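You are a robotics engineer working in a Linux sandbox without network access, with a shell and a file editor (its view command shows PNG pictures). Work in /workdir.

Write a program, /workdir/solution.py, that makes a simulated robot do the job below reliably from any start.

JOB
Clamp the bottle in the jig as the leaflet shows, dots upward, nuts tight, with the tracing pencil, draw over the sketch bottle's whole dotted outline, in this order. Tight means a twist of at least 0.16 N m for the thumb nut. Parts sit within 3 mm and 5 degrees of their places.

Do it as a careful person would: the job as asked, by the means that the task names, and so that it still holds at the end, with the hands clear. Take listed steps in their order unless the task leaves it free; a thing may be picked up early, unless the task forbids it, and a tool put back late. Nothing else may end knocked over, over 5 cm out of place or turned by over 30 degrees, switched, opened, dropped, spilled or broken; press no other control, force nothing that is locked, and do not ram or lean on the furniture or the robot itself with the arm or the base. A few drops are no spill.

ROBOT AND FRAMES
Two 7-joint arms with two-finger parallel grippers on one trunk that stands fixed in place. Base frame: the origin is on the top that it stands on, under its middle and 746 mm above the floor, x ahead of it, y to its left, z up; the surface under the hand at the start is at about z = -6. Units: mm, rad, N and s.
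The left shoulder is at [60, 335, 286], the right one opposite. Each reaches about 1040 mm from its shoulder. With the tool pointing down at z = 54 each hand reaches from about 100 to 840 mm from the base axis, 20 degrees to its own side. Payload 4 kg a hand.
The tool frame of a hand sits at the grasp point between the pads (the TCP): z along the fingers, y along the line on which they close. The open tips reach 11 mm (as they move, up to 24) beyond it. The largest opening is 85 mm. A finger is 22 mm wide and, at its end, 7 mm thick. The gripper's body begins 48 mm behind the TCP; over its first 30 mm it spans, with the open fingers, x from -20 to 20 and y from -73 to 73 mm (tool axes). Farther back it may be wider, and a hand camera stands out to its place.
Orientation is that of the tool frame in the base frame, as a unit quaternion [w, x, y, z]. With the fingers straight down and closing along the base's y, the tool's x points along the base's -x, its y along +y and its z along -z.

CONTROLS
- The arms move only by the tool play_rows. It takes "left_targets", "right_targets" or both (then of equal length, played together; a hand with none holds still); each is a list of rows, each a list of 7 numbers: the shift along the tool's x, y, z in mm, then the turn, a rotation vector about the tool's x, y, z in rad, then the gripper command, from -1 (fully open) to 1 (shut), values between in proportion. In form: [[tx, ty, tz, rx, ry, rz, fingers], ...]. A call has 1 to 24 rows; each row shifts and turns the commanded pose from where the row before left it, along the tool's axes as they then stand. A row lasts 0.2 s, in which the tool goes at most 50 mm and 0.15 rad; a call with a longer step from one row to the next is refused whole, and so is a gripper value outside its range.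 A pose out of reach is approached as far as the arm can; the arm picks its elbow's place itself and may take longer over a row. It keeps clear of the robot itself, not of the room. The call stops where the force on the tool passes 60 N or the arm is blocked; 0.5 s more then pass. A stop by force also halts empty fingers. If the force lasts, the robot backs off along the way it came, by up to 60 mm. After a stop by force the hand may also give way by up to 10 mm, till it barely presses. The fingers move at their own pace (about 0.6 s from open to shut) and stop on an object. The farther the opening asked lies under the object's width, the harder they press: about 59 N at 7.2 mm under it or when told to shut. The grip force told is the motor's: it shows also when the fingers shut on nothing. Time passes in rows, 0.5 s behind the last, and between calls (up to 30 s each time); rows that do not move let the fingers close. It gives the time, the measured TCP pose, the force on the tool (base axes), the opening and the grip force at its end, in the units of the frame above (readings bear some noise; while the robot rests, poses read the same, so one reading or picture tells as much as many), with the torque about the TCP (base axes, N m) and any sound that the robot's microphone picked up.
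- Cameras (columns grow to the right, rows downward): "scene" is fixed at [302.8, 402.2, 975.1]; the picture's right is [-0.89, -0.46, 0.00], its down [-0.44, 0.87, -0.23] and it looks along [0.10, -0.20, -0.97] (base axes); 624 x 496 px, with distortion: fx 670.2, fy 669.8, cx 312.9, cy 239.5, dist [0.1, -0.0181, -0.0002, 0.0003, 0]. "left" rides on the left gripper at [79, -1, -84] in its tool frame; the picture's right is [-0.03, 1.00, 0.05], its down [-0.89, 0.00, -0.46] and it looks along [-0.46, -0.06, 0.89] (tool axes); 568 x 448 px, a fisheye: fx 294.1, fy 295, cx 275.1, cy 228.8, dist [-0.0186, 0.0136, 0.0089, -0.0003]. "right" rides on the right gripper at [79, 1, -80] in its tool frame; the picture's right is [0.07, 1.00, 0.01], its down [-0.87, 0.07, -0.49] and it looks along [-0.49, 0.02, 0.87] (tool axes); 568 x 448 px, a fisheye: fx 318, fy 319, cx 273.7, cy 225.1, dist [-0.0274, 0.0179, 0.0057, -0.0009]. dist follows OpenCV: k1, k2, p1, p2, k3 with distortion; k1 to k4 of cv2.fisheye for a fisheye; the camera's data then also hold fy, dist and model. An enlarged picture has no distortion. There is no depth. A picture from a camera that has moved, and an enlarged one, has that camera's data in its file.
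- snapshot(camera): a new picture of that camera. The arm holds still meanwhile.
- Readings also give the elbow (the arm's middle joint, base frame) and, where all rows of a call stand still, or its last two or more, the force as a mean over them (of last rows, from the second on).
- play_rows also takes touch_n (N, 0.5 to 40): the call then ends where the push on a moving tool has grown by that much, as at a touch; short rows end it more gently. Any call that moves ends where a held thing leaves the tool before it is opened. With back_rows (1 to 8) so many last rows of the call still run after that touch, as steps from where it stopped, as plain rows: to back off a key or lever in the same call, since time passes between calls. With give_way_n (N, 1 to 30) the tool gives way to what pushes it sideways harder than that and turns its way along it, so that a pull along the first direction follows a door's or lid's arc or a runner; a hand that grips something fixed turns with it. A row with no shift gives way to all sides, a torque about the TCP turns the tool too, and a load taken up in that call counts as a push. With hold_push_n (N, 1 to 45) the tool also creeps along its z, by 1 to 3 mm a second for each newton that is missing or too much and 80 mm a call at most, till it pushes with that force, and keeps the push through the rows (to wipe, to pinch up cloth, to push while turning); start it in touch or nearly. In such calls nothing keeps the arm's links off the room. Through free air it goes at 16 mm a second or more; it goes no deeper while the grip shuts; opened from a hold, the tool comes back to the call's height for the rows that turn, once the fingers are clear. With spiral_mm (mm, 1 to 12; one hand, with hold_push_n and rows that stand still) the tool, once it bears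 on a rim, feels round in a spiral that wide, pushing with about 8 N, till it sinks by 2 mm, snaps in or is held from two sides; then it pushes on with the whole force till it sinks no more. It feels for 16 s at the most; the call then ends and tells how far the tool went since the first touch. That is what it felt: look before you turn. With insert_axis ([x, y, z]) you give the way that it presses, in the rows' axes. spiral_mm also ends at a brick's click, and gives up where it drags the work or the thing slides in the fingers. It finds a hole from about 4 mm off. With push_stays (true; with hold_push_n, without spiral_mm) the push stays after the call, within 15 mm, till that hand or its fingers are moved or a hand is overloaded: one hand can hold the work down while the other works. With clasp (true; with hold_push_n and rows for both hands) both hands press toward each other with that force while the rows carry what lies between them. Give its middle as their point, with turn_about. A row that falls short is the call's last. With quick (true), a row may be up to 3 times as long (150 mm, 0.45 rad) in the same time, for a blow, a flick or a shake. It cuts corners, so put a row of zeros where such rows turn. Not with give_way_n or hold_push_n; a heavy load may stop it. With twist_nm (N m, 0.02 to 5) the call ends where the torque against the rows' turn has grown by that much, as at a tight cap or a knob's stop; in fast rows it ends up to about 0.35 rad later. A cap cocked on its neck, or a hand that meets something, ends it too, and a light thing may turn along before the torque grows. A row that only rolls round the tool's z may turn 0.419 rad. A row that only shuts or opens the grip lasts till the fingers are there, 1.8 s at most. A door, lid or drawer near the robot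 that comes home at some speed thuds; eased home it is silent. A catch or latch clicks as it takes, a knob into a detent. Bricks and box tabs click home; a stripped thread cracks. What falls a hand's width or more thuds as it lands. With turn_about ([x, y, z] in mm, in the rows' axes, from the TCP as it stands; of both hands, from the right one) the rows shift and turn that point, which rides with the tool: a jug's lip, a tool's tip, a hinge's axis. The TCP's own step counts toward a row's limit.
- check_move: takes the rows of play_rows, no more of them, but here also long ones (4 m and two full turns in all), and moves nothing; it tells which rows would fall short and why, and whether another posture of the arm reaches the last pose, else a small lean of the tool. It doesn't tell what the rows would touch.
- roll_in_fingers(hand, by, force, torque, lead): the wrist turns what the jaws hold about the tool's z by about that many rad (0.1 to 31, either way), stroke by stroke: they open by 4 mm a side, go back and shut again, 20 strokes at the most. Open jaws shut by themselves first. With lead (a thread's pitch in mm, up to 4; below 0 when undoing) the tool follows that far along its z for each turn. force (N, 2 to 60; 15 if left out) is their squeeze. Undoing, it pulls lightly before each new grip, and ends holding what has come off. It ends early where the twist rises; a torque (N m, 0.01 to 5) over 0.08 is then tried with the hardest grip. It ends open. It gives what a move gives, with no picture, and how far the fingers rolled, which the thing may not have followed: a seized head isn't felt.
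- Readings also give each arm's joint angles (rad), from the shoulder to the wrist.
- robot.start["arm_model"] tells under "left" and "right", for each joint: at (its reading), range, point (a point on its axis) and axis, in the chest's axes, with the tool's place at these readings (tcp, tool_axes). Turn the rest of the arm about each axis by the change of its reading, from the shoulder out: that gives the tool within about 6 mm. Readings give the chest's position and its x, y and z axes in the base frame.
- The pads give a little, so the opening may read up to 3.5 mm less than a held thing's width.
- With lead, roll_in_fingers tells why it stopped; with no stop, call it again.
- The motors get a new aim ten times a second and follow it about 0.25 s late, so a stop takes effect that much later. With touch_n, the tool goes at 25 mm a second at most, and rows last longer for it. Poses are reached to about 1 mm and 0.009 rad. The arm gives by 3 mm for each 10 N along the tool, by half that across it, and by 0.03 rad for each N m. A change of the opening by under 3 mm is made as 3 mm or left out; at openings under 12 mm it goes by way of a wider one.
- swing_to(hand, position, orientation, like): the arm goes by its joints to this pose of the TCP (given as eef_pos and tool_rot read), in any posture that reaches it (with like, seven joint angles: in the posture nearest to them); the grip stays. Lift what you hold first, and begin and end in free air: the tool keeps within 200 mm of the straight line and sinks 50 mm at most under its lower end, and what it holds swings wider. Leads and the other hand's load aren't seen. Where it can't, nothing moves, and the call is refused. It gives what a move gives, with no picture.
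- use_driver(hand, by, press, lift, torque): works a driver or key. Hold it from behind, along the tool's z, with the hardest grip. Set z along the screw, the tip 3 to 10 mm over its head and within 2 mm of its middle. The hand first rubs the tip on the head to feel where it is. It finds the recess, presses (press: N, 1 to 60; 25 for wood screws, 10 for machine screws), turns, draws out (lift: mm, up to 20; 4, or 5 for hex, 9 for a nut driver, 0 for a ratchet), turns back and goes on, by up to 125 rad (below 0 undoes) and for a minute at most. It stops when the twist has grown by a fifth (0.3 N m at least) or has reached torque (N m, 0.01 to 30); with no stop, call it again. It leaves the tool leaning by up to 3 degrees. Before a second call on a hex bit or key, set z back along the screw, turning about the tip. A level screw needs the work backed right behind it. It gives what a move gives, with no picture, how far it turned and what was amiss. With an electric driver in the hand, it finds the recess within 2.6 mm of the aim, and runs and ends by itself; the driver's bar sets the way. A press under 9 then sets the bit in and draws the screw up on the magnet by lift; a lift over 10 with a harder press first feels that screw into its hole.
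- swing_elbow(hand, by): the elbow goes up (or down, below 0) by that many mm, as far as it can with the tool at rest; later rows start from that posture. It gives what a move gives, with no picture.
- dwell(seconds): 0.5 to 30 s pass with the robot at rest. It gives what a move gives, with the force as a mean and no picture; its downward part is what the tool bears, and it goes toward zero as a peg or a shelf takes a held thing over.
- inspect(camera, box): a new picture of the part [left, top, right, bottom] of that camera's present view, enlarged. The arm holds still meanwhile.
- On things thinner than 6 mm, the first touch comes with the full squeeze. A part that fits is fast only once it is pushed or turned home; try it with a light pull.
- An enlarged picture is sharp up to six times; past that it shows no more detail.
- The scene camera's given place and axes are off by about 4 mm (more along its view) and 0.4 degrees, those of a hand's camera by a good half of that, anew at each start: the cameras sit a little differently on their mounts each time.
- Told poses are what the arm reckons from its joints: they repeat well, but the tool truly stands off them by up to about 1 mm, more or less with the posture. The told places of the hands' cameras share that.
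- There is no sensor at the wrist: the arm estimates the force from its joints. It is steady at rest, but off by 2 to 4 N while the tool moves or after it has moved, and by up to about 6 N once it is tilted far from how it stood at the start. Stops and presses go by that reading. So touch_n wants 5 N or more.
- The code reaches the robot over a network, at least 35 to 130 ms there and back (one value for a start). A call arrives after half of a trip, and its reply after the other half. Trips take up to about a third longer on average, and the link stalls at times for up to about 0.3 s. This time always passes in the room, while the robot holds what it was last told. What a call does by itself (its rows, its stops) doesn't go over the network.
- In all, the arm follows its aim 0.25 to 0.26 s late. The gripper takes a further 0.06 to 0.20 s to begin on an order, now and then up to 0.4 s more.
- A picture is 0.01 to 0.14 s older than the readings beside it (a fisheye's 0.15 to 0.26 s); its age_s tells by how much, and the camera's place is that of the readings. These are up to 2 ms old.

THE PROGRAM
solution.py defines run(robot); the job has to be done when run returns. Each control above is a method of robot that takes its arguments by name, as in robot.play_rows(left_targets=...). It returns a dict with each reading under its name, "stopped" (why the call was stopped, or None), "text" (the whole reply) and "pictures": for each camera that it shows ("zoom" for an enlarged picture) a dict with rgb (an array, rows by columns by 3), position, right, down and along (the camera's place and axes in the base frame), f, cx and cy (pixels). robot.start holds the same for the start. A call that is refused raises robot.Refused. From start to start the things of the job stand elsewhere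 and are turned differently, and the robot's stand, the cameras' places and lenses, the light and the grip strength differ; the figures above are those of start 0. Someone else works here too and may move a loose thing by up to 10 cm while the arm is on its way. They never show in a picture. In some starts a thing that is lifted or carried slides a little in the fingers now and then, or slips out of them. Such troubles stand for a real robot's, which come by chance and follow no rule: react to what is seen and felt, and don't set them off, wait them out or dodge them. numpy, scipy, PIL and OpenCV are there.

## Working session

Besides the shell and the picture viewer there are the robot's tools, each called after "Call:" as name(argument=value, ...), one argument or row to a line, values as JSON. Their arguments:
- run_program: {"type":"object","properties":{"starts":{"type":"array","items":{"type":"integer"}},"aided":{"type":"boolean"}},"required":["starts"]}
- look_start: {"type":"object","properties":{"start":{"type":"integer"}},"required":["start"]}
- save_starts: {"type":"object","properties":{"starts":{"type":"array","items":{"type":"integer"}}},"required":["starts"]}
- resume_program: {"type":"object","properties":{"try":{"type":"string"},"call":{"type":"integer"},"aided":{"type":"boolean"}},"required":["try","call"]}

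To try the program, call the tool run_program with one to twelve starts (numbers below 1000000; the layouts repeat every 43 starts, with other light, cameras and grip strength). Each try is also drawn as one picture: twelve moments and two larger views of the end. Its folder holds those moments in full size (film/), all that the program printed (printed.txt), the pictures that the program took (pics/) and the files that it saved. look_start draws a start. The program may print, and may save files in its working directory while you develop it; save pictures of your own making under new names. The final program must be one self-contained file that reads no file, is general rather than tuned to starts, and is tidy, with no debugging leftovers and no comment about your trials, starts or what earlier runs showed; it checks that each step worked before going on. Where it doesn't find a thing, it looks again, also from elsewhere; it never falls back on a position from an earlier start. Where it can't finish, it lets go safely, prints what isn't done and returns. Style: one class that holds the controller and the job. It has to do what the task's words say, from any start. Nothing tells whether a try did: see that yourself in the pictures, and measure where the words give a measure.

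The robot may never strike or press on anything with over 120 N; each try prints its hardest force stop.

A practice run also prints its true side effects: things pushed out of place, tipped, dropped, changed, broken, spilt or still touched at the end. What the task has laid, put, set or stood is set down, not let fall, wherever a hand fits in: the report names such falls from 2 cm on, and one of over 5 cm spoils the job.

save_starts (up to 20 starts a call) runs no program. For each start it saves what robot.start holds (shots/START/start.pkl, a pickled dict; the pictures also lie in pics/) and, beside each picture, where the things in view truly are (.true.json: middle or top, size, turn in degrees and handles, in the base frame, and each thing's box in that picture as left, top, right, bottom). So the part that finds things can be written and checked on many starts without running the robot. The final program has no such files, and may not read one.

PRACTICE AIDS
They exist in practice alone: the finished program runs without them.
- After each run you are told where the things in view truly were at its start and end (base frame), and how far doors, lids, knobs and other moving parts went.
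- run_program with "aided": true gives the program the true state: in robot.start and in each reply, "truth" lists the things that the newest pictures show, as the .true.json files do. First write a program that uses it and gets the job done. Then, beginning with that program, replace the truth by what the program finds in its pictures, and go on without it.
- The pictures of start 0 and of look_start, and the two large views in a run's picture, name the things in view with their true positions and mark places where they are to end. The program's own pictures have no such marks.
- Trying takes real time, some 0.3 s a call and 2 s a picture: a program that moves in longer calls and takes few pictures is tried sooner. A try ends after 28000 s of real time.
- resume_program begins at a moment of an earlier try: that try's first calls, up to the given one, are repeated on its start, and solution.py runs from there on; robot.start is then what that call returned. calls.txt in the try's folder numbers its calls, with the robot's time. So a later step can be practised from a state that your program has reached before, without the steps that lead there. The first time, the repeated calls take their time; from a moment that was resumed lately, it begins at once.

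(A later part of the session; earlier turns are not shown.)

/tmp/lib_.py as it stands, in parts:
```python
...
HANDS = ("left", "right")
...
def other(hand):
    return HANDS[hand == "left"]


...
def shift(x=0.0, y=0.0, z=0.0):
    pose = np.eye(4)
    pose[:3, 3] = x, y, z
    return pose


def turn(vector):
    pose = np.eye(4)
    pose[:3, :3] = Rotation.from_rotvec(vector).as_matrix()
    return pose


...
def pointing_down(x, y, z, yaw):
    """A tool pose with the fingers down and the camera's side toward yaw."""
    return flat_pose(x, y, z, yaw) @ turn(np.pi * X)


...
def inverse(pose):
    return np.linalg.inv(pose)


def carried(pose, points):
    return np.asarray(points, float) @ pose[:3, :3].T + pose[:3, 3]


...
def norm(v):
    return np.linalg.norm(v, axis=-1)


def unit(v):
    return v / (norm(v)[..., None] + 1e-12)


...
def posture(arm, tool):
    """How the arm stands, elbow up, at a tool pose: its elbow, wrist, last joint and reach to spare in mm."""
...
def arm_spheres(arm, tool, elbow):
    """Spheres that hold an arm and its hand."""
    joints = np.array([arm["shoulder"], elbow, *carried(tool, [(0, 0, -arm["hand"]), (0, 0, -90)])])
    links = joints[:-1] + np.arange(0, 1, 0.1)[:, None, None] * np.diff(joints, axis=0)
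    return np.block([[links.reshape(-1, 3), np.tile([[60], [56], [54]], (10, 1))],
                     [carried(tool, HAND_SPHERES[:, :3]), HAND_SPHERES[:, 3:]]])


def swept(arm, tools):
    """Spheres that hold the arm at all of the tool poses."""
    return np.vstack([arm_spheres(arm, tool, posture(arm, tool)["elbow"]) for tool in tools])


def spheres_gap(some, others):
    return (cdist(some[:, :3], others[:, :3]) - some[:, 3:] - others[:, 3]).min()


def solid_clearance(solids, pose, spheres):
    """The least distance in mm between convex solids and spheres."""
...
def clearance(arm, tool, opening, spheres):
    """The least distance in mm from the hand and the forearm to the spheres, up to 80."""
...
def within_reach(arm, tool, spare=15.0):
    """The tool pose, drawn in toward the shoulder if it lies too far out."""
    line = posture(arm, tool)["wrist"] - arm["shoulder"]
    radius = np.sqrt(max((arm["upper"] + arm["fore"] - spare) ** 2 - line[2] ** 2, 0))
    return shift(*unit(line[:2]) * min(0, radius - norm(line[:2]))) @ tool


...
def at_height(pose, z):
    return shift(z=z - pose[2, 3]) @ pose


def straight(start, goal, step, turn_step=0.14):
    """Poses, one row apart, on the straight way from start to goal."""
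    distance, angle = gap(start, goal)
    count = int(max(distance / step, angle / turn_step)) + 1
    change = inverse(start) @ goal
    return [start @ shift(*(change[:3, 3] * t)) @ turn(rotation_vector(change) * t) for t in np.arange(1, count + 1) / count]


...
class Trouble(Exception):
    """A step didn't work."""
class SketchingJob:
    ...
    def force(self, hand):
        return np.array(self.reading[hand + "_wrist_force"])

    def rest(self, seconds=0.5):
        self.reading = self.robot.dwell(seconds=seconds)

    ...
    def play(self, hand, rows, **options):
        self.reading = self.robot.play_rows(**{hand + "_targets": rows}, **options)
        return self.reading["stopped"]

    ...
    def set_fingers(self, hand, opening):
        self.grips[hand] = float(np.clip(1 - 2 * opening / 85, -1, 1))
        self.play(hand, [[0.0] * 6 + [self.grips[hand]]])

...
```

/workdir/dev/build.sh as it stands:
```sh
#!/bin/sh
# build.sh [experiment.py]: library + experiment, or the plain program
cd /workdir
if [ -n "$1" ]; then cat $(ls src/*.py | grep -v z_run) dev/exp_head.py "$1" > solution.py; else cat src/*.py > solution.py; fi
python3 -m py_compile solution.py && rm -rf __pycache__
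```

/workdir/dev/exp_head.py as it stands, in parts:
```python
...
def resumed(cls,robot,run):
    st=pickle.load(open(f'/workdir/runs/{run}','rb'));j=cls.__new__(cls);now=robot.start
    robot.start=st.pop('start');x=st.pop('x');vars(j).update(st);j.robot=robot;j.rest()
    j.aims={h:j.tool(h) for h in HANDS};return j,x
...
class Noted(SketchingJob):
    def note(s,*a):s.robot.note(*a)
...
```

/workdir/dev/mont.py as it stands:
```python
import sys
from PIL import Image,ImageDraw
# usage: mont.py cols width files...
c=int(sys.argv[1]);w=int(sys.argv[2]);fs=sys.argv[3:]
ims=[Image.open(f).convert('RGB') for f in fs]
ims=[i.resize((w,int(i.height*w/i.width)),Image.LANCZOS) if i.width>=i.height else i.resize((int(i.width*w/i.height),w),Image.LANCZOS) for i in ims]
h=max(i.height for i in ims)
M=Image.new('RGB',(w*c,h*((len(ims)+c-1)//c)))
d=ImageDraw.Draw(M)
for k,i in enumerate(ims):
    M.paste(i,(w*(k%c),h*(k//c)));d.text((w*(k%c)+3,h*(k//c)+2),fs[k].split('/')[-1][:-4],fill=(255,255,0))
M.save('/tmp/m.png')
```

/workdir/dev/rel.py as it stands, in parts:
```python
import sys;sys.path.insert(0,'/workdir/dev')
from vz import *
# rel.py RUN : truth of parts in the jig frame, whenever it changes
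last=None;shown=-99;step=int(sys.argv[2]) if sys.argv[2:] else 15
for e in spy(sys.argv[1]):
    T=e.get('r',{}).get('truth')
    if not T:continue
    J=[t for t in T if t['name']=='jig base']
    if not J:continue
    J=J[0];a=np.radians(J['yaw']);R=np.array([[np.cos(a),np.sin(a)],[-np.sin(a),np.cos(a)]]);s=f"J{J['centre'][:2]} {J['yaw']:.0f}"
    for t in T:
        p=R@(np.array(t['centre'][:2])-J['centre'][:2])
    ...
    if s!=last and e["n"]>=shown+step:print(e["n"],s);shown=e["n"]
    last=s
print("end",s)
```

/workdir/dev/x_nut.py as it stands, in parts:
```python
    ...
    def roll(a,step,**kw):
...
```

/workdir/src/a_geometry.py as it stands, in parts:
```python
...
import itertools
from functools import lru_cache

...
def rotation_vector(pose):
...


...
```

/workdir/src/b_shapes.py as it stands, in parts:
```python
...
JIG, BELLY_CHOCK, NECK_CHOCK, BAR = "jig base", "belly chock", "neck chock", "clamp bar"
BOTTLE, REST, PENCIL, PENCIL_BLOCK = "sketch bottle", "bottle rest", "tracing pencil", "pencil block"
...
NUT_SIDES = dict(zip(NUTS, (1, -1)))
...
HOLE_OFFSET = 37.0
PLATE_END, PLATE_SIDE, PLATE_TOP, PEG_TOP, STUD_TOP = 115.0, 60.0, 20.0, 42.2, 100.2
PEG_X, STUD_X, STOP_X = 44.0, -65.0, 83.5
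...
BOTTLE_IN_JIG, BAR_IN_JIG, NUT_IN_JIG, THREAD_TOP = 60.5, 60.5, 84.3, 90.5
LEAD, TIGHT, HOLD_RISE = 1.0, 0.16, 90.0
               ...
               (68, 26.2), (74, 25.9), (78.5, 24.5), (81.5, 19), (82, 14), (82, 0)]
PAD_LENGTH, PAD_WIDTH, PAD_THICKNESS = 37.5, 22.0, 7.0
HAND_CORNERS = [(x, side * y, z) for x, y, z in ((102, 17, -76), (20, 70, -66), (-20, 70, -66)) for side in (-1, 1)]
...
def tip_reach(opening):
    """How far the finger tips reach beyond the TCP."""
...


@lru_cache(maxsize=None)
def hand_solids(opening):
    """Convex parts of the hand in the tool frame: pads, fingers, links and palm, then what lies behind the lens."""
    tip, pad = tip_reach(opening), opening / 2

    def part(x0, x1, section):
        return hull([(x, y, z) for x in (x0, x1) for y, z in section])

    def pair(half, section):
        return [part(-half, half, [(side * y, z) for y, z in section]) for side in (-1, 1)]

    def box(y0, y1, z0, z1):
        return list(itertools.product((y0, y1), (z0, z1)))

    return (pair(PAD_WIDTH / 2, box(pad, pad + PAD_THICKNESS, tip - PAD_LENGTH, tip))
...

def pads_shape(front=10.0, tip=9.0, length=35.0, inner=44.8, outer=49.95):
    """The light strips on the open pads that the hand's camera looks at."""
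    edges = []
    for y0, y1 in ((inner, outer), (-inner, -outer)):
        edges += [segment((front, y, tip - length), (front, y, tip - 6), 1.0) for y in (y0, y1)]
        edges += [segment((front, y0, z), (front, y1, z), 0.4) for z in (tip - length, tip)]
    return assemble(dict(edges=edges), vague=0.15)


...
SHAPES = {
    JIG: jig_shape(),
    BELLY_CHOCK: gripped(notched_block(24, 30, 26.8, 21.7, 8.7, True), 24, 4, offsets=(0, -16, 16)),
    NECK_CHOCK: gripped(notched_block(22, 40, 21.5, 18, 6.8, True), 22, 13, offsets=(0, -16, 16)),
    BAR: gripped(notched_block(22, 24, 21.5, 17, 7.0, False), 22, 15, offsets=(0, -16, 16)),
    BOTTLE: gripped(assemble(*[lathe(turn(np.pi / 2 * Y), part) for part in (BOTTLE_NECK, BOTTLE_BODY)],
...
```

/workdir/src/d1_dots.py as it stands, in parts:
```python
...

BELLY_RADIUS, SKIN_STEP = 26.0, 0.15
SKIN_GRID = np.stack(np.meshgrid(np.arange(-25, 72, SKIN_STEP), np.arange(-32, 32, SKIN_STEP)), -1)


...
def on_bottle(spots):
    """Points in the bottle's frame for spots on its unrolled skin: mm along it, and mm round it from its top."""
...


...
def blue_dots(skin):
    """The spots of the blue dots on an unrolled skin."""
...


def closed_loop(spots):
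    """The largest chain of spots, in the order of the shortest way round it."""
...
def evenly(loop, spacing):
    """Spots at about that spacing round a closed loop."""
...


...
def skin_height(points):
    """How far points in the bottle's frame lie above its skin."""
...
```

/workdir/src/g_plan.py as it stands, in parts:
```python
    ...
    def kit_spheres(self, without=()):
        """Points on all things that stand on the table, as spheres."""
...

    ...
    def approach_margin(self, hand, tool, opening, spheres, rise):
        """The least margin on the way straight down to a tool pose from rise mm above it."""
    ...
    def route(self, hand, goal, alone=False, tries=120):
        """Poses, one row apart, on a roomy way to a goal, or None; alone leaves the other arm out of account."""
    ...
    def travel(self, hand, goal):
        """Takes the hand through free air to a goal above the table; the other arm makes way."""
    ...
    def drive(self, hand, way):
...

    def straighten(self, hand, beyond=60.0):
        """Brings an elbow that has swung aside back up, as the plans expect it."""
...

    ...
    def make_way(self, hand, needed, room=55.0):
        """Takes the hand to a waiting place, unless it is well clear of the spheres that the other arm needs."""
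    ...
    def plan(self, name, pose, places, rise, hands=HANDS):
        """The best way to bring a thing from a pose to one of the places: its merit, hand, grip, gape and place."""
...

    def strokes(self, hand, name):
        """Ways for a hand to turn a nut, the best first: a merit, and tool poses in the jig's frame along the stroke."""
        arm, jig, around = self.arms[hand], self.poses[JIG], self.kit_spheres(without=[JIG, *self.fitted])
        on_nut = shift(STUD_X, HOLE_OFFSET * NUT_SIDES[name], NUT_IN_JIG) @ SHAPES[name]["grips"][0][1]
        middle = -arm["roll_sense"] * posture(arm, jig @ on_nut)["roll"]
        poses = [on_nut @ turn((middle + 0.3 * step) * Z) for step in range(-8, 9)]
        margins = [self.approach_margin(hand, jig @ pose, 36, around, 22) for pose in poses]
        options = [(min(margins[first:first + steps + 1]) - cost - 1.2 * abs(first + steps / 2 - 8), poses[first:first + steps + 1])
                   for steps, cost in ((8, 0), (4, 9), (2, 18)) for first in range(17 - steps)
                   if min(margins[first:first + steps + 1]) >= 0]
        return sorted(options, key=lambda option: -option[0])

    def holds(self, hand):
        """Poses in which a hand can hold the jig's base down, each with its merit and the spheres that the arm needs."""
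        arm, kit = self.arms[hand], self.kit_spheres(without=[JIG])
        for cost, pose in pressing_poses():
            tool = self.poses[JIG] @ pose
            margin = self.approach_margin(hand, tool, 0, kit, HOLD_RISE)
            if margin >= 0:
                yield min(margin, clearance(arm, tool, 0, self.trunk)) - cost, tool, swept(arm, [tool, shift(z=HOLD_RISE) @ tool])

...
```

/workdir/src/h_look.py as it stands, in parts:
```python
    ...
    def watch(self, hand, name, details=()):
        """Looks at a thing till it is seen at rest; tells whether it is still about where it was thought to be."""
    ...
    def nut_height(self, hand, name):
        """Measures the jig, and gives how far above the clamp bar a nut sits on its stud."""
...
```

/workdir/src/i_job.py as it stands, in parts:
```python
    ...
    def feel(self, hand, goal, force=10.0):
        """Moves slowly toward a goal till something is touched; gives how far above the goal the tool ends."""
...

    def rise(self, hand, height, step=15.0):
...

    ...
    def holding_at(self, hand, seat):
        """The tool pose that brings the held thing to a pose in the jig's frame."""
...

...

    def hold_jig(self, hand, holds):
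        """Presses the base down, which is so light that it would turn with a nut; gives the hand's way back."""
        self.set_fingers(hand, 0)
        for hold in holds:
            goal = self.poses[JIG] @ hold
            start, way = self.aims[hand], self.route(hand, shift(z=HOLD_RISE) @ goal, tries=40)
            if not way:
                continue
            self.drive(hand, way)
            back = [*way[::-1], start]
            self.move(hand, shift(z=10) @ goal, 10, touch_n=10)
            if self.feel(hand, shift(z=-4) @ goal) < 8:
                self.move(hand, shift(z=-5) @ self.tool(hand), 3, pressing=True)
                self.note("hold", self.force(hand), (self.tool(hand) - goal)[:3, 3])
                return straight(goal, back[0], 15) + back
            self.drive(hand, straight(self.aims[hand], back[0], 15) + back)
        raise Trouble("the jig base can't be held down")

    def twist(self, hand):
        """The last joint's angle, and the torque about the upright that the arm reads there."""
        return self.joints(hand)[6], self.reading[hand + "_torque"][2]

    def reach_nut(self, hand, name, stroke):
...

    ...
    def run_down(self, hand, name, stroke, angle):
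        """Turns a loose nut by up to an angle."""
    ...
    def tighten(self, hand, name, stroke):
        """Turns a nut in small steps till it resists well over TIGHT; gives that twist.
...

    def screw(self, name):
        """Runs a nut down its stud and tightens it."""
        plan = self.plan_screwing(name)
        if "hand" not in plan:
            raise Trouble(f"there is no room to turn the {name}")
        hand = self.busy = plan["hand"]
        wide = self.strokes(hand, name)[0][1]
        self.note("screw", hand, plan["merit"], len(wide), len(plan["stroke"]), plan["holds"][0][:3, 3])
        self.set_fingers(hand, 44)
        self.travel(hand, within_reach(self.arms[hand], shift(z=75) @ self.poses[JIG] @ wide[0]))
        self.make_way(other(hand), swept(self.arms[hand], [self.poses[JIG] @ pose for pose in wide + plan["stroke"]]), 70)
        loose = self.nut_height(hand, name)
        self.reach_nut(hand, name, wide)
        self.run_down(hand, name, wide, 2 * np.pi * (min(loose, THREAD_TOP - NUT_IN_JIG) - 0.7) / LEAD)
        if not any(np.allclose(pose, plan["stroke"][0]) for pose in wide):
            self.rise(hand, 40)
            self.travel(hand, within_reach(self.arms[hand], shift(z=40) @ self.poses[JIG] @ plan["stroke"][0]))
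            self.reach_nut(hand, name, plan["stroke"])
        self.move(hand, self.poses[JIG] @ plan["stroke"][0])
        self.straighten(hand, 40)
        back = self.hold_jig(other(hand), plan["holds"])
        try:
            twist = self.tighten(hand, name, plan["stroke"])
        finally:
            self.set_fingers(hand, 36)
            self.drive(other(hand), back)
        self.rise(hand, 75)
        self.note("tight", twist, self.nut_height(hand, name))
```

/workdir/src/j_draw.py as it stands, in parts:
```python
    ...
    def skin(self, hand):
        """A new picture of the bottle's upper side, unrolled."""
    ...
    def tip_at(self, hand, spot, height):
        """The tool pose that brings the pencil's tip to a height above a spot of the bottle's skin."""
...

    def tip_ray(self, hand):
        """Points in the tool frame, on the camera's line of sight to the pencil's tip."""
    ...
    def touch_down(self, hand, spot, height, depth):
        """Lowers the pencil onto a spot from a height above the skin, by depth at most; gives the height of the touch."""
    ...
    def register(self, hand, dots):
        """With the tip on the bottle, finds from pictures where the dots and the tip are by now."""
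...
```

```bash
cd /workdir && python3 - <<'E'
p='src/b_shapes.py';s=open(p).read()
a=s.index('@lru_cache(maxsize=None)\ndef pressing_poses');b=s.index('def pads_shape')
s=s[:a]+'''@lru_cache(maxsize=None)
def pressing_poses():
    """Tool poses, with costs, in which the lowest part of the shut fingers' tips lies at the origin."""
    tips = [(sx * PAD_WIDTH / 2, sy * PAD_THICKNESS, tip_reach(0)) for sx in (-1, 1) for sy in (-1, 1)]
    poses = []
    for lean, toward, spin in itertools.product((0, 0.4, 0.75, 1.05), np.arange(12) * np.pi / 6, np.arange(4) * np.pi / 2):
        tool = turn(toward * Z) @ turn(lean * Y) @ pointing_down(0, 0, 0, spin)
        corners = carried(tool, tips)
        if lean or not spin:
            poses.append((12 * lean ** 2, shift(*-corners[corners[:, 2] < corners[:, 2].min() + 1].mean(0)) @ tool))
    return poses


'''+s[b:]
s=s.replace("PAD_LENGTH, PAD_WIDTH","""# Spots in the jig's frame on which a hand may press, and the farthest points that the pencil's tip goes to.
BOTTLE_SPOTS = [(74, 0, 86.5), (-28, 0, 81.5)]
PLATE_SPOTS = [(x, y, PLATE_TOP) for x in (92, -18, -96) for y in (-45, 45)]
DRAWING_BOUNDS = [(0, 0, 85), (60, 0, 85), (42, -22, 76), (42, 22, 76), (30, 0, 130)]
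PAD_LENGTH, PAD_WIDTH""",1)
open(p,'w').write(s)

p='src/g_plan.py';s=open(p).read()
a=s.index('    def holds(self, hand):')
s=s[:a]+'''    def holds(self, hand, spots):
        """Poses in which a hand can press on one of the spots, each with its merit and the spheres that the arm needs."""
        arm, kit = self.arms[hand], self.kit_spheres()
        for spot in spots:
            frame = self.poses[JIG] @ shift(*spot)
            around = kit[(kit[:, 2] + kit[:, 3] > frame[2, 3] + 2) & (norm(kit[:, :3] - frame[:3, 3]) > 10)]
            for cost, pose in pressing_poses():
                tool = frame @ pose
                margin = self.approach_margin(hand, tool, 0, around, HOLD_RISE) if spot[1] * pose[1, 2] < 14 else -1
                if margin >= 0:
                    merit = min(margin, clearance(arm, tool, 0, self.trunk)) - cost - 30
                    yield merit, tool, swept(arm, [tool, shift(z=HOLD_RISE) @ tool])

    def plan_with_hold(self, hand, ways_to_work, spots):
        """The best way for a hand to work while the other one presses on one of the spots, and that hand's poses for it.

        The ways come best first, each as a merit, poses in the jig's frame, and spheres for the arm and for what it holds.
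        """
        best, holds = dict(merit=-np.inf), None
        for working, poses, needed, load in ways_to_work:
            if working <= best["merit"] + 2:
                break
            holds = list(self.holds(other(hand), spots)) if holds is None else holds
            rooms = [(merit, spheres_gap(spheres, needed), tool) for merit, tool, spheres in holds if working + merit > best["merit"] - 10]
            merits = sorted(((min(merit, room - 30), tool) for merit, room, tool in rooms
                             if room > 8 and solid_clearance(hand_solids(0), tool, load) > 2), key=lambda option: -option[0])
            if merits and working + merits[0][0] > best["merit"]:
                best = dict(merit=working + merits[0][0], hand=hand, poses=poses,
                            holds=[inverse(self.poses[JIG]) @ tool for _, tool in merits[:40]])
        return best

    def strokes(self, hand, name):
        """Ways for a hand to turn a nut; the poses lie along one stroke."""
        arm, jig, around = self.arms[hand], self.poses[JIG], self.kit_spheres(without=[JIG, *self.fitted])
        on_nut = shift(STUD_X, HOLE_OFFSET * NUT_SIDES[name], NUT_IN_JIG) @ SHAPES[name]["grips"][0][1]
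        middle = -arm["roll_sense"] * posture(arm, jig @ on_nut)["roll"]
        poses = [on_nut @ turn((middle + 0.3 * step) * Z) for step in range(-8, 9)]
        margins = [self.approach_margin(hand, jig @ pose, 36, around, 22) for pose in poses]
        options = [(min(margins[first:first + steps + 1]) - cost - 1.2 * abs(first + steps / 2 - 8), poses[first:first + steps + 1])
                   for steps, cost in ((8, 0), (4, 9), (2, 22)) for first in range(17 - steps)
                   if min(margins[first:first + steps + 1]) >= 0]
        elbow, aside = posture(arm, jig @ on_nut)["elbow"], unit(np.cross(Z, (jig @ on_nut)[:3, 3] - arm["shoulder"]))
        for merit, stroke in sorted(options, key=lambda option: -option[0]):
            swings = (20 + 6 * len(stroke)) * np.linspace(-1, 1, len(stroke))
            needed = [arm_spheres(arm, jig @ pose, elbow + swing * aside) for pose, swing in zip(stroke, swings)]
            yield merit, stroke, np.vstack(needed[::2]), []

    def slants(self, hand, grip):
        """Ways for a hand to draw with the pencil in a grip; the poses bound the drawing, and the last lies above it."""
        arm, jig, around = self.arms[hand], self.poses[JIG], self.kit_spheres(without=[JIG, PENCIL, *self.fitted])
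        options = []
        for along, across, spin in itertools.product((0, -0.25, 0.25, -0.5, 0.5), (0, -0.2, 0.2), np.arange(12) * np.pi / 6):
            pencil = turn(np.array([across, along, 0])) @ turn(spin * Z)
            poses = [shift(*point) @ pencil @ grip for point in DRAWING_BOUNDS]
            margin = min(self.margin(hand, jig @ pose, SHAPES[PENCIL]["width"], around) for pose in poses)
            if margin >= 0:
                options.append((margin - 30 * along ** 2 - 25 * abs(across), poses, pencil[:3, 2]))
        for merit, poses, axis in sorted(options, key=lambda option: -option[0]):
            load = [(*(point + height * axis), radius) for point in DRAWING_BOUNDS
                    for height, radius in ((0, 1), (8, 2), (16, 4), (26, 4), (38, 9), (50, 9))]
            yield merit, poses, swept(arm, [jig @ pose for pose in poses]), np.array(load)

    def plan_screwing(self, name):
        """The best way to tighten a nut. A hold on the bottle comes first, as it also keeps that from creeping round."""
        best = dict(merit=-np.inf)
        for spots, hand in itertools.product((BOTTLE_SPOTS[:1], PLATE_SPOTS), sorted(HANDS, key=lambda hand: hand != self.busy)):
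            if best["merit"] < (-15 if spots is PLATE_SPOTS else 15):
                best = max(best, self.plan_with_hold(hand, self.strokes(hand, name), spots), key=lambda plan: plan["merit"])
        return best

    def plan_drawing(self, hand, grip):
        return self.plan_with_hold(hand, self.slants(hand, grip), BOTTLE_SPOTS)
'''
a=s.index('    def strokes(self, hand, name):');b=s.index('    def holds(self, hand, spots)')
s=s[:a]+s[b:]
open(p,'w').write(s)
E
cat dev/offplan.py dev/kin.py
```

```text
import sys,pickle,time;sys.path.insert(0,'/workdir/dev')
from vz import *
G=lib();globals().update(G)
np.set_printoptions(precision=2,suppress=True,linewidth=200)
import lay
exec(open('/workdir/dev/exp_head.py').read().split('import lay')[1])
class Fake:
    def __init__(s,i):s.start=pickle.load(open(f'/workdir/shots/{i}/start.pkl','rb'))
def job(i):
    j=SketchingJob(Fake(i));j.reading=dict(j.reading);set_truth(j,lay.truth(i));return j
def put(j,h,T):
    j.aims[h]=T;p=posture(j.arms[h],T);j.reading[h+'_eef_pos']=T[:3,3];j.reading[h+'_tool_rot']=np.roll(Rotation.from_matrix(T[:3,:3]).as_quat(),1)
    j.reading[h+'_elbow']=p['elbow'];j.reading[h+'_joint angles']=[0]*6+[p['roll']]
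if __name__=='__main__':
  for i in map(int,sys.argv[1:]) if sys.argv[1:] else range(43):
    t=time.time();j=job(i);out=[]
    for h in HANDS:
        H=j.choose_home(h);out.append('stay' if H is j.aims[h] else '%4.1f'%yaw_of(H));put(j,h,H)
    for n in(BELLY_CHOCK,NECK_CHOCK,BOTTLE,BAR,*NUTS,PENCIL):
        if n not in j.poses:out.append('   ???  ');continue
        p=j.plan(n,j.poses[n],*j.seats(n))
        if 'hand' not in p:out.append('  NONE  ');j.poses[n]=j.seats(n)[0][0]
        else:
            out.append('%s%3.0f/%.1f'%(p['hand'][0].upper() if p['gape']>10 else p['hand'][0],p['merit'],np.arccos(min(1,-p['grip'][2,2]))));j.poses[n]=p['place'];j.busy=p['hand']
        j.fitted.append(n)
    print('%2d'%i,*out,'%.0fs'%(time.time()-t))
from offplan import *
import traceback
class Kin:
    """kinematic stand-in"""
    class Refused(Exception):pass
    def __init__(s,i):s.start=pickle.load(open(f'/workdir/shots/{i}/start.pkl','rb'));s.r={k:v for k,v in s.start.items() if k!='pictures'};s.r['stopped']=None;s.t=0;s.worst=(99,None)
    def play_rows(s,left_targets=None,right_targets=None,**kw):
        h='left' if left_targets else 'right';rows=left_targets or right_targets;j=s.j;T=j.aims[h];s.t+=.5+.2*len(rows)
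        for r in rows:
            assert norm(np.array(r[:3]))<50.01 and norm(np.array(r[3:6]))<.1501
            T=T@shift(*r[:3])@turn(r[3:6]);p=posture(j.arms[h],T)
            if p['spare']<0 or abs(p['roll'])>j.arms[h]['limits'][6]:j.log.append('REACH(%s %.0f %.1f)'%(j.step,p['spare'],p['roll']))
            c=clearance(j.arms[h],T,j.opening(h),np.vstack([j.trunk,j.other_arm(h)]))
            if c<s.worst[0]:s.worst=(round(c),j.step[:12],'trunk' if clearance(j.arms[h],T,j.opening(h),j.trunk)==c else 'arm','>'.join(f.name for f in traceback.extract_stack()[-7:-3]))
        s.r=dict(s.r);s.r[h+'_eef_pos']=T[:3,3];s.r[h+'_tool_rot']=np.roll(Rotation.from_matrix(T[:3,:3]).as_quat(),1);s.r[h+'_elbow']=p['elbow'];s.r[h+'_joint angles']=[0]*6+[p['roll']]
        o=(1-r[6])*42.5;near=[j.held[h][0]] if h in j.held else [n for n,P in j.poses.items() if 'grips' in SHAPES[n] and min(norm((P@g)[:3,3]-T[:3,3]) for _,g in SHAPES[n]['grips'])<8]
        s.r[h+'_opening']=max([o]+[SHAPES[n]['width'] for n in near]);return s.r
    def dwell(s,seconds):s.t+=seconds;return s.r
    def check_move(s,**k):return {'text':'ok'}
    def swing_elbow(s,hand,by):
        s.r=dict(s.r);s.r[hand+'_elbow']=posture(s.j.arms[hand],s.j.tool(hand))['elbow'];return s.r
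class Blind(SketchingJob):
    def note(s,*a):
        if a[0]=='relay':s.log.append('relay')
    def sight(s,*a,**k):return True
    def fit_in_hand(s,h):pass
    def nut_height(s,h,n):return 0
    def tighten(s,h,n,a):s.move(h,s.poses[JIG]@a[-1])
    def trace(s,h,*a):pass
    def hold_jig(s,h,H):s.last=h,s.poses[JIG]@H[0];return super().hold_jig(h,H)
    def travel(s,h,g):s.last=h,g;super().travel(h,g)
def one(a):
    i,seed=a;t=time.time();R=Kin(i);j=R.j=Blind(R);j.reading=R.r;j.log=[];set_truth(j,lay.truth(i));rng=np.random.default_rng(seed*100+i)
    if LEAFLET not in j.poses:j.poses[LEAFLET]=LEAF17
    if seed:
        for n in rng.permutation([JIG,JIG,BELLY_CHOCK,NECK_CHOCK,BAR,*NUTS,BOTTLE,PENCIL])[:3]:
            grp={BOTTLE:[BOTTLE,REST],PENCIL:[PENCIL,PENCIL_BLOCK]}.get(n,[n])
            if any(g not in j.poses for g in grp):continue
            for _ in range(30):
                D=shift(*unit(rng.normal(size=2))*rng.uniform(30,100));S=j.kit_spheres(grp);S=S[S[:,2]<150]
                P=np.vstack([carried(D@j.poses[g],SHAPES[g]['skin']) for g in grp])
                if (cKDTree(P[:,:2]).query(S[:,:2])[0]-S[:,3]).min()>15 and norm(j.poses[JIG][:2,3]-(D@j.poses[n])[:2,3])>110*(n!=JIG):
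                    for g in grp:j.poses[g]=D@j.poses[g]
                    break
    try:
        j.step='home'
        for n in(BELLY_CHOCK,NECK_CHOCK,BOTTLE,BAR,*NUTS):
            j.step=n
            if n in j.poses:j.mount(n)
            else:j.poses[n]=j.seats(n)[0][0];j.fitted.append(n)
        for n in NUTS:j.step='screw '+n;j.screw(n)
        j.step='draw'
        if hasattr(j,'draw') and PENCIL in j.poses:j.draw()
    except Trouble as e:
        j.log.append(f'FAIL {j.step}: {e} @'+'>'.join(f.name for f in traceback.extract_tb(e.__traceback__)[1:]))
        pickle.dump({k:v for k,v in vars(j).items() if k!='robot'},open(f'/tmp/fail{i}_{seed}.pkl','wb'))
    log=list(dict.fromkeys(j.log))
    return f'{i}/{seed} sim {R.t:.0f} cpu {time.time()-t:.0f} worst {R.worst} '+' '.join(log[:2]+log[2:][-1:]),bool(log) or R.worst[0]<3
LEAF17=flat_pose(-330,0,-6,np.pi/2)
if __name__=='__main__':
    from multiprocessing import Pool
    seed=int(sys.argv[1]);ids=list(map(int,sys.argv[2:]))
    with Pool(2) as p:
        for s,bad in p.imap(one,[(i,seed) for i in ids or range(43)]):
            if bad or ids:print(s,flush=True)
```

```bash
cd /workdir && python3 - <<'E'
p='src/g_plan.py';s=open(p).read()
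s=s.replace("load = [(*(point + height * axis), radius) for point in DRAWING_BOUNDS","load = [(*carried(jig, point + height * axis), radius) for point in DRAWING_BOUNDS")
open(p,'w').write(s)
p='src/i_job.py';s=open(p).read()
a=s.index('    def screw(self, name):')
s=s[:a]+'''    def screw(self, name):
        """Runs a nut down its stud and tightens it."""
        plan = self.plan_screwing(name)
        if "hand" not in plan:
            raise Trouble(f"there is no room to turn the {name}")
        hand, stroke = plan["hand"], plan["poses"]
        self.busy = hand
        self.note("screw", hand, plan["merit"], len(stroke), plan["holds"][0][:3, 3])
        self.set_fingers(hand, 44)
        self.travel(hand, within_reach(self.arms[hand], shift(z=75) @ self.poses[JIG] @ stroke[0]))
        self.make_way(other(hand), swept(self.arms[hand], [self.poses[JIG] @ pose for pose in stroke]), 70)
        loose = self.nut_height(hand, name)
        self.reach_nut(hand, name, stroke)
        self.move(hand, self.poses[JIG] @ stroke[len(stroke) // 2])
        self.straighten(hand, 30)
        with self.holding_down(other(hand), plan["holds"]):
            try:
                self.run_down(hand, name, stroke, 2 * np.pi * (min(loose, THREAD_TOP - NUT_IN_JIG) - 0.7) / LEAD)
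                twist = self.tighten(hand, name, stroke[2:7] if len(stroke) > 5 else stroke)
            finally:
                self.set_fingers(hand, 36)
                self.move(hand, self.poses[JIG] @ stroke[len(stroke) // 2])
        self.rise(hand, 75)
        self.note("tight", twist, self.nut_height(hand, name))
'''
a=s.index('    def hold_jig(self');b=s.index('    def twist(self')
s=s[:a]+'''    @contextmanager
    def holding_down(self, hand, holds):
        """Presses on the work meanwhile: the base is so light that it turns with a nut, and the bottle follows the pencil."""
        self.set_fingers(hand, 0)
        for hold in holds:
            goal = self.poses[JIG] @ hold
            start, way = self.aims[hand], self.route(hand, shift(z=HOLD_RISE) @ goal, tries=40)
            if not way:
                continue
            self.drive(hand, way)
            try:
                self.move(hand, shift(z=10) @ goal, 10, touch_n=10)
                if self.feel(hand, shift(z=-4) @ goal, 8) < 8:
                    self.move(hand, shift(z=-5) @ self.tool(hand), 3, pressing=True)
                    self.note("hold", self.force(hand), (self.tool(hand) - goal)[:3, 3])
                    yield
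                    return
            finally:
                self.rise(hand, 10, 3)
                self.drive(hand, [*straight(self.aims[hand], way[-1], 15), *way[-2::-1], start])
        raise Trouble("the jig can't be held down")

'''+s[b:]
open(p,'w').write(s)
p='src/a_geometry.py';s=open(p).read()
s=s.replace("from functools","from contextlib import contextmanager\nfrom functools")
open(p,'w').write(s)
open('src/d1_dots.py','a').write('''

def spot_under(point):
    return np.array([point[0], BELLY_RADIUS * np.arctan2(point[1], point[2])])
''')
open('src/j_draw.py','a').write('''
    def trace(self, hand, path, idle):
        """Draws along a path of close spots in one stroke, beginning in touch; idle is the force read in the air.

        The arm is springy and the tip drags behind its aim, so each step pulls the tip toward a spot a little ahead.
        """
        bottle = self.poses[BOTTLE]
        axis = (inverse(bottle) @ self.aims[hand] @ self.held[hand][1])[:3, 2]
        give = SIDE_GIVE * np.eye(3) + (END_GIVE - SIDE_GIVE) * np.outer(axis, axis)
        at, push, drag, drawn = 0, PENCIL_PUSH, 0.7 * PENCIL_PUSH, []
        for _ in range(len(path) // 3):
            tip = self.tip(hand)
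            at += norm(path[at:at + 30] - spot_under(tip)).argmin()
            if at >= len(path) - 9:
                return drawn
            goal = on_bottle(path[at + 8])
            outward = unit(goal * [0, 1, 1])
            goal += skin_height(tip) * outward
            onward = unit(goal - tip)
            aim = goal + give @ (drag * onward - push * outward)
            move = carried(bottle, aim) - (self.aims[hand] @ self.held[hand][1])[:3, 3]
            if self.move(hand, shift(*move) @ self.aims[hand], 1.2, pressing=True):
                break
            felt = (self.force(hand) - idle) @ bottle[:3, :3] @ outward
            push = np.clip(push + 0.35 * np.clip(PENCIL_PUSH - felt, -3, 3), 0.5, 9)
            drag = np.clip(drag + 0.5 * (goal - self.tip(hand)) @ onward / SIDE_GIVE, 0, 7)
            drawn.append((*spot_under(self.tip(hand)), felt))
            self.note("step", at, "miss %.1f h %.1f felt %.1f push %.1f drag %.1f" % (norm(path - drawn[-1][:2]).min(), skin_height(self.tip(hand)), felt, push, drag))
        raise Trouble("the pencil doesn't follow the outline")
''')
p='src/d1_dots.py';s=open(p).read()
s=s.replace("BELLY_RADIUS, SKIN_STEP = 26.0, 0.15\n","BELLY_RADIUS, SKIN_STEP = 26.0, 0.15\nPENCIL_PUSH, SIDE_GIVE, END_GIVE = 3.0, 0.7, 0.37\n")
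open(p,'w').write(s)
E
cat > dev/x_draw.py <<'E'
def look(j,h,seat,tag):
    j.travel(h,j.holding_at(h,at_height(seat,122))@shift(x=-65));j.watch(h,JIG);j.watch(h,BOTTLE)
    sk=j.skin(h);cv2.imwrite(f'skin_{tag}.png',(sk[...,::-1]*220).clip(0,255).astype(np.uint8))
    d=closed_loop(blue_dots(sk));R=inverse(j.poses[JIG])@j.poses[BOTTLE];j.note('LOOK',R[:3,3],'roll',np.degrees(rotation_vector(R)[0]-d[:,1].mean()/26))
    return d
def run(robot):
    robot=Spy(robot);j,(h,seat)=resumed(Aided,robot,'027_start21/pencil.pkl');N=robot.note
    if 1:
      for row,calls in(([.04,.14,.16,0,0,0],3),([0,0,0,.0004,.0014,.004],2)):
        a=j.tool(h)
        for _ in range(calls):j.play(h,[row+[1.]]*24)
        D=inverse(a)@j.tool(h);N('round',D[:3,3]/24/calls*100,rotation_vector(D)/24/calls*1e4);j.aims[h]=j.tool(h);j.move(h,a)
    d=look(j,h,seat,0);d=np.roll(d,-d[:,0].argmin(),0);S=evenly(d,.25)
    plan=j.plan_drawing(h,inverse(j.held[h][1]));N('plan',plan['merit'],plan['poses'][0][:3,2],plan['holds'][0][:3,2:].T)
    j.travel(h,j.poses[JIG]@plan['poses'][-1])
    with j.holding_down(other(h),plan['holds']):
        j.move(h,j.tip_at(h,d.mean(0),12),10);j.rest(1)
        ray=j.tip_ray(h);P=j.held[h][1];P[:3,3]=ray[abs(ray[:,2]-P[2,3]).argmin()]
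        j.touch_down(h,S[0],5,12);j.register(h,d);j.move(h,j.tip_at(h,S[0],4));F=[]
        for s in S[::len(S)//8]:j.move(h,j.tip_at(h,s,6),10);F.append(j.force(h))
        N('idle',np.array(F).T);j.touch_down(h,S[0],2,6)
        j.trace(h,np.vstack([S,S[:24]]),np.mean(F,0));j.register(h,d)
        j.rise(h,6);j.move(h,j.poses[JIG]@plan['poses'][-1],10)
    look(j,h,seat,1)
E
dev/build.sh dev/x_draw.py
```

```text
(no output)
```

Call:
resume_program(
  try="027_start21",
  call=648,
  aided=true,
)

```text
start 21: the program crashed; ended at 1092 s after 66 calls; force stops 0; side effects: none; picture: runs/033_start21/film.png
truly, at the start (base frame, mm): jig base middle [206.0, -18.0, 45.0], turned 108.0 degrees; belly chock middle [193.0, 328.0, 10.0], turned -90.0 degrees; neck chock middle [281.0, 175.0, 15.0], turned -89.0 degrees; sketch bottle middle [227.0, -328.0, 34.0], turned -115.0 degrees; clamp bar middle [331.0, -53.0, 7.0], turned -8.0 degrees; thumb nut middle [392.0, 115.0, 2.0], turned -33.0 degrees; thumb nut middle [390.0, -86.0, 2.0], turned -116.0 degrees; tracing pencil middle [392.0, -170.0, 63.0], turned 174.0 degrees; sketching leaflet middle [563.0, 39.0, 129.0], turned -84.0 degrees; pencil block middle [392.0, -170.0, 18.0], turned -64.0 degrees; acrylic tub middle [687.0, -446.0, 32.0], turned -129.0 degrees; bottle rest middle [236.0, -332.0, 12.0], turned 155.0 degrees
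truly, at the end (base frame, mm): jig base middle [206.0, -18.0, 45.0], turned 108.0 degrees; belly chock middle [192.0, 24.0, 30.0], turned 108.0 degrees; neck chock middle [226.0, -80.0, 35.0], turned 108.0 degrees; sketch bottle middle [206.0, -19.0, 54.0], turned -162.0 degrees; clamp bar middle [226.0, -80.0, 67.0], turned 108.0 degrees; thumb nut middle [191.0, -91.0, 86.0], turned 150.0 degrees; thumb nut middle [262.0, -68.0, 86.0], turned 134.0 degrees; tracing pencil middle [224.0, -8.0, 130.0], turned 131.0 degrees; pencil block middle [392.0, -170.0, 18.0], turned -64.0 degrees; sketching leaflet middle [563.0, 39.0, 129.0], turned -84.0 degrees; bottle rest middle [236.0, -332.0, 12.0], turned 155.0 degrees
Traceback (most recent call last):
  File "solution.py", line 1566, in run
    j.touch_down(h,S[0],5,12);j.register(h,d);j.move(h,j.tip_at(h,S[0],4));F=[]
    ~~~~~~~~~~~~^^^^^^^^^^^^^
  File "solution.py", line 1464, in touch_down
    raise Trouble("the pencil doesn't touch the bottle")
<run_path>.Trouble: the pencil doesn't touch the bottle
```

```bash
cd /workdir/dev && cat > notes.sh <<'E'
#!/bin/sh
# notes.sh RUN [exclude-regex] [width]
python3 /workdir/dev/show.py $1 -n | sed 's/  */ /g; s/ # / /; s/\[ /[/g' | grep -v "${2:-zzzz}" | cut -c1-${3:-200}
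E
chmod +x notes.sh; ./notes.sh 033_start21 "skin\|sight\|step"; ./notes.sh 033_start21 | grep step | awk '{printf "%s:%s/%s/%s/%s/%s ",$3,$5,$7,$9,$11,$13}'; python3 mont.py 2 800 ../runs/033_start21/skin_1.png $(ls ../runs/033_start21/pics/*zoom.png | tail -1)
```

```text
4 round [-0.08 9.66 20.4 ] [-0. 0. 0.]
7 round [-0.81 0.27 0.21] [3.86 13.21 38.9 ]
18 LOOK [1.27 -0.35 61.19] roll -5.208918577005131
18 plan 1.203490659387434 [0.48 0.19 -0.86] [[-0.43 0.75 -0.5 ]
 [82.76 -15.17 104.62]]
28 hold [-1.4 1.2 15.5] [0.39 0.9 -4.23]
31 tip pics/739_zoom.png [450.77 12.05]
Traceback (most recent call last):
  File "/workdir/dev/mont.py", line 5, in <module>
    ims=[Image.open(f).convert('RGB') for f in fs]
         ~~~~~~~~~~^^^
    fp = builtins.open(filename, "rb")
FileNotFoundError: [Errno 2] No such file or directory: '../runs/033_start21/skin_1.png'
```

View /tmp/m.png

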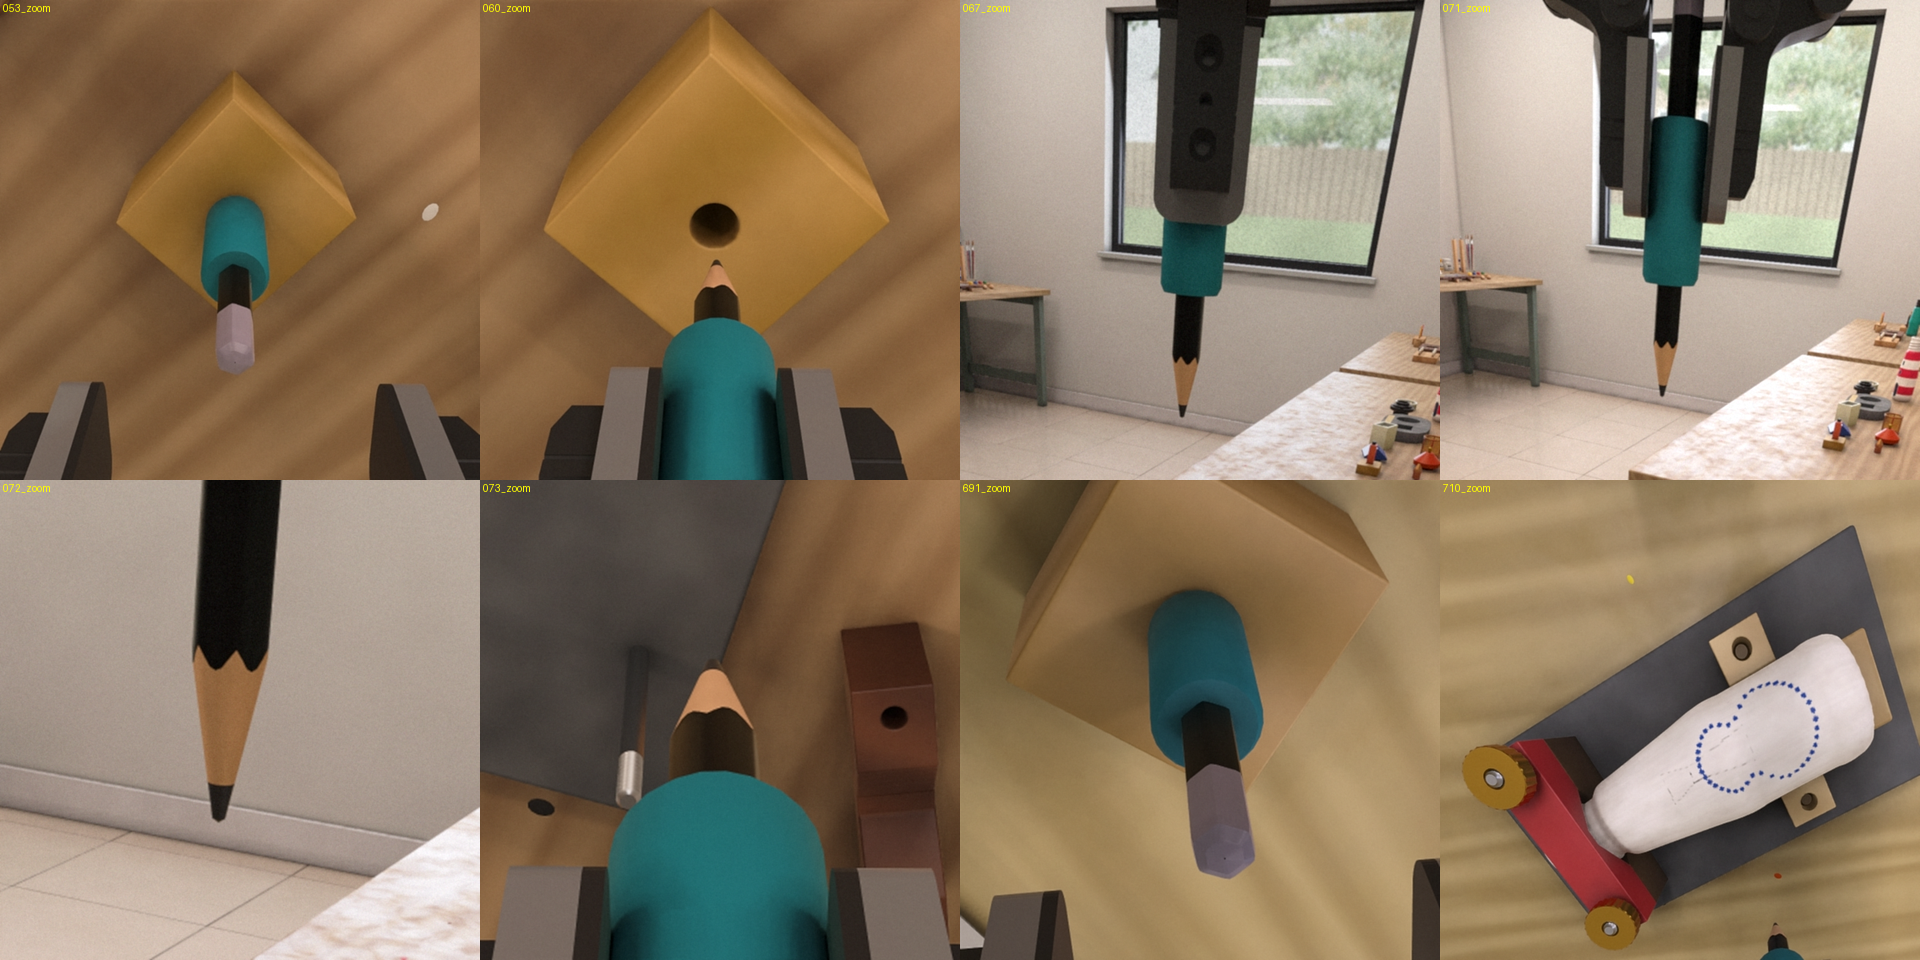

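```bash
cd /workdir/dev; ls ../runs/033_start21/film; python3 mont.py 3 500 ../runs/033_start21/pics/739_zoom.png $(ls ../runs/033_start21/film/* | tail -2); python3 rel.py 033_start21 3 | cut -c1-150 | tail -12;  python3 show.py 033_start21 24 31
```

```text
00_994s.png
01_994s.png
02_994s.png
03_1047s.png
04_1047s.png
05_1047s.png
06_1047s.png
07_1047s.png
08_1047s.png
09_1092s.png
10_1092s.png
11_1092s.png
27 J[206.0, -18.0] 108 | bel 44,-1,35 0 | nec -65,0,40 0 | bot 0,0,60 89 t90 | bar -65,0,72 0 | nut -65,37,91 42 | nut -65,-38,91 26 | pen 5,-9,175 23
32 J[206.0, -18.0] 108 | bel 44,0,35 0 t1 | nec -65,0,40 0 | bot 0,0,59 89 t89 | bar -65,0,72 0 | nut -65,37,91 42 | nut -65,-38,91 26 | pen 5,-18,146
35 J[206.0, -18.0] 108 | bel 44,0,35 0 t1 | nec -65,0,40 0 | bot 0,0,59 89 t89 | bar -65,0,72 0 | nut -65,37,91 42 | nut -65,-38,91 26 | pen 4,-19,145
38 J[206.0, -18.0] 108 | bel 44,0,35 0 t1 | nec -65,0,40 0 | bot 0,0,59 89 t89 | bar -65,0,72 0 | nut -65,37,91 42 | nut -65,-38,91 26 | pen 4,-19,144
41 J[206.0, -18.0] 108 | bel 44,0,35 0 t1 | nec -65,0,40 0 | bot 0,0,59 89 t89 | bar -65,0,72 0 | nut -65,37,91 42 | nut -65,-38,91 26 | pen 4,-19,143
46 J[206.0, -18.0] 108 | bel 44,0,35 0 t1 | nec -65,0,40 0 | bot 0,0,59 89 t89 | bar -65,0,72 0 | nut -65,37,91 42 | nut -65,-38,91 26 | pen 4,-19,141
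49 J[206.0, -18.0] 108 | bel 44,0,35 0 t1 | nec -65,0,40 0 | bot -1,0,59 89 t89 | bar -65,0,72 0 | nut -65,37,91 42 | nut -65,-38,91 26 | pen 4,-20,14
52 J[206.0, -18.0] 108 | bel 44,0,35 0 t1 | nec -65,0,40 0 | bot -1,0,59 89 t89 | bar -65,0,72 0 | nut -65,37,91 42 | nut -65,-38,91 26 | pen 4,-20,13
55 J[206.0, -18.0] 108 | bel 43,1,35 0 t1 | nec -65,0,40 0 | bot -1,0,59 89 t89 | bar -65,0,72 0 | nut -65,37,91 42 | nut -65,-38,91 26 | pen 4,-20,13
58 J[206.0, -18.0] 108 | bel 43,1,35 0 t1 | nec -65,0,40 0 | bot -1,0,59 89 t89 | bar -65,0,72 0 | nut -65,37,91 42 | nut -65,-38,91 26 | pen 4,-20,13
61 J[206.0, -18.0] 108 | bel 43,1,35 0 t1 | nec -65,0,40 0 | bot -1,0,59 89 t89 | bar -65,0,72 0 | nut -65,37,91 42 | nut -65,-38,91 26 | pen 4,-20,13
end J[206.0, -18.0] 108 | bel 44,0,35 0 | nec -65,0,40 0 | bot -1,0,59 90 t90 | bar -65,0,72 0 | nut -65,37,91 42 | nut -65,-38,91 26 | pen 4,-20,135 
24 swing_ l by=13.095618454361784 t1048.0 [218.3,344.6,176.5] F[-1.0,0.5,1.7] o0.0/55
25 play_r l  t1050.1 [192.8,66.0,187.7] F[-2.3,-0.6,1.8] o0.0/56
26 play_r l touch_n=10 t1053.9 [193.7,65.7,108.3] F[-0.5,-0.1,3.0] o0.0/56
27 play_r l touch_n=8 t1055.3 [194.3,65.6,95.5] F[-1.8,-0.1,4.4] o0.0/55
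28 play_r l  t1056.2 [194.4,65.7,95.0] F[-1.4,1.2,15.5] o0.0/56
28 # hold [-1.4  1.2 15.5] [ 0.39  0.9  -4.23]
29 play_r r  t1057.6 [215.4,-16.2,155.3] F[2.3,0.8,0.0] o16.4/70
30 dwell r seconds=1 t1059.2 [215.5,-16.3,155.6] F[2.3,0.7,-0.1] o16.4/71
31 # tip pics/739_zoom.png [450.77  12.05]
```

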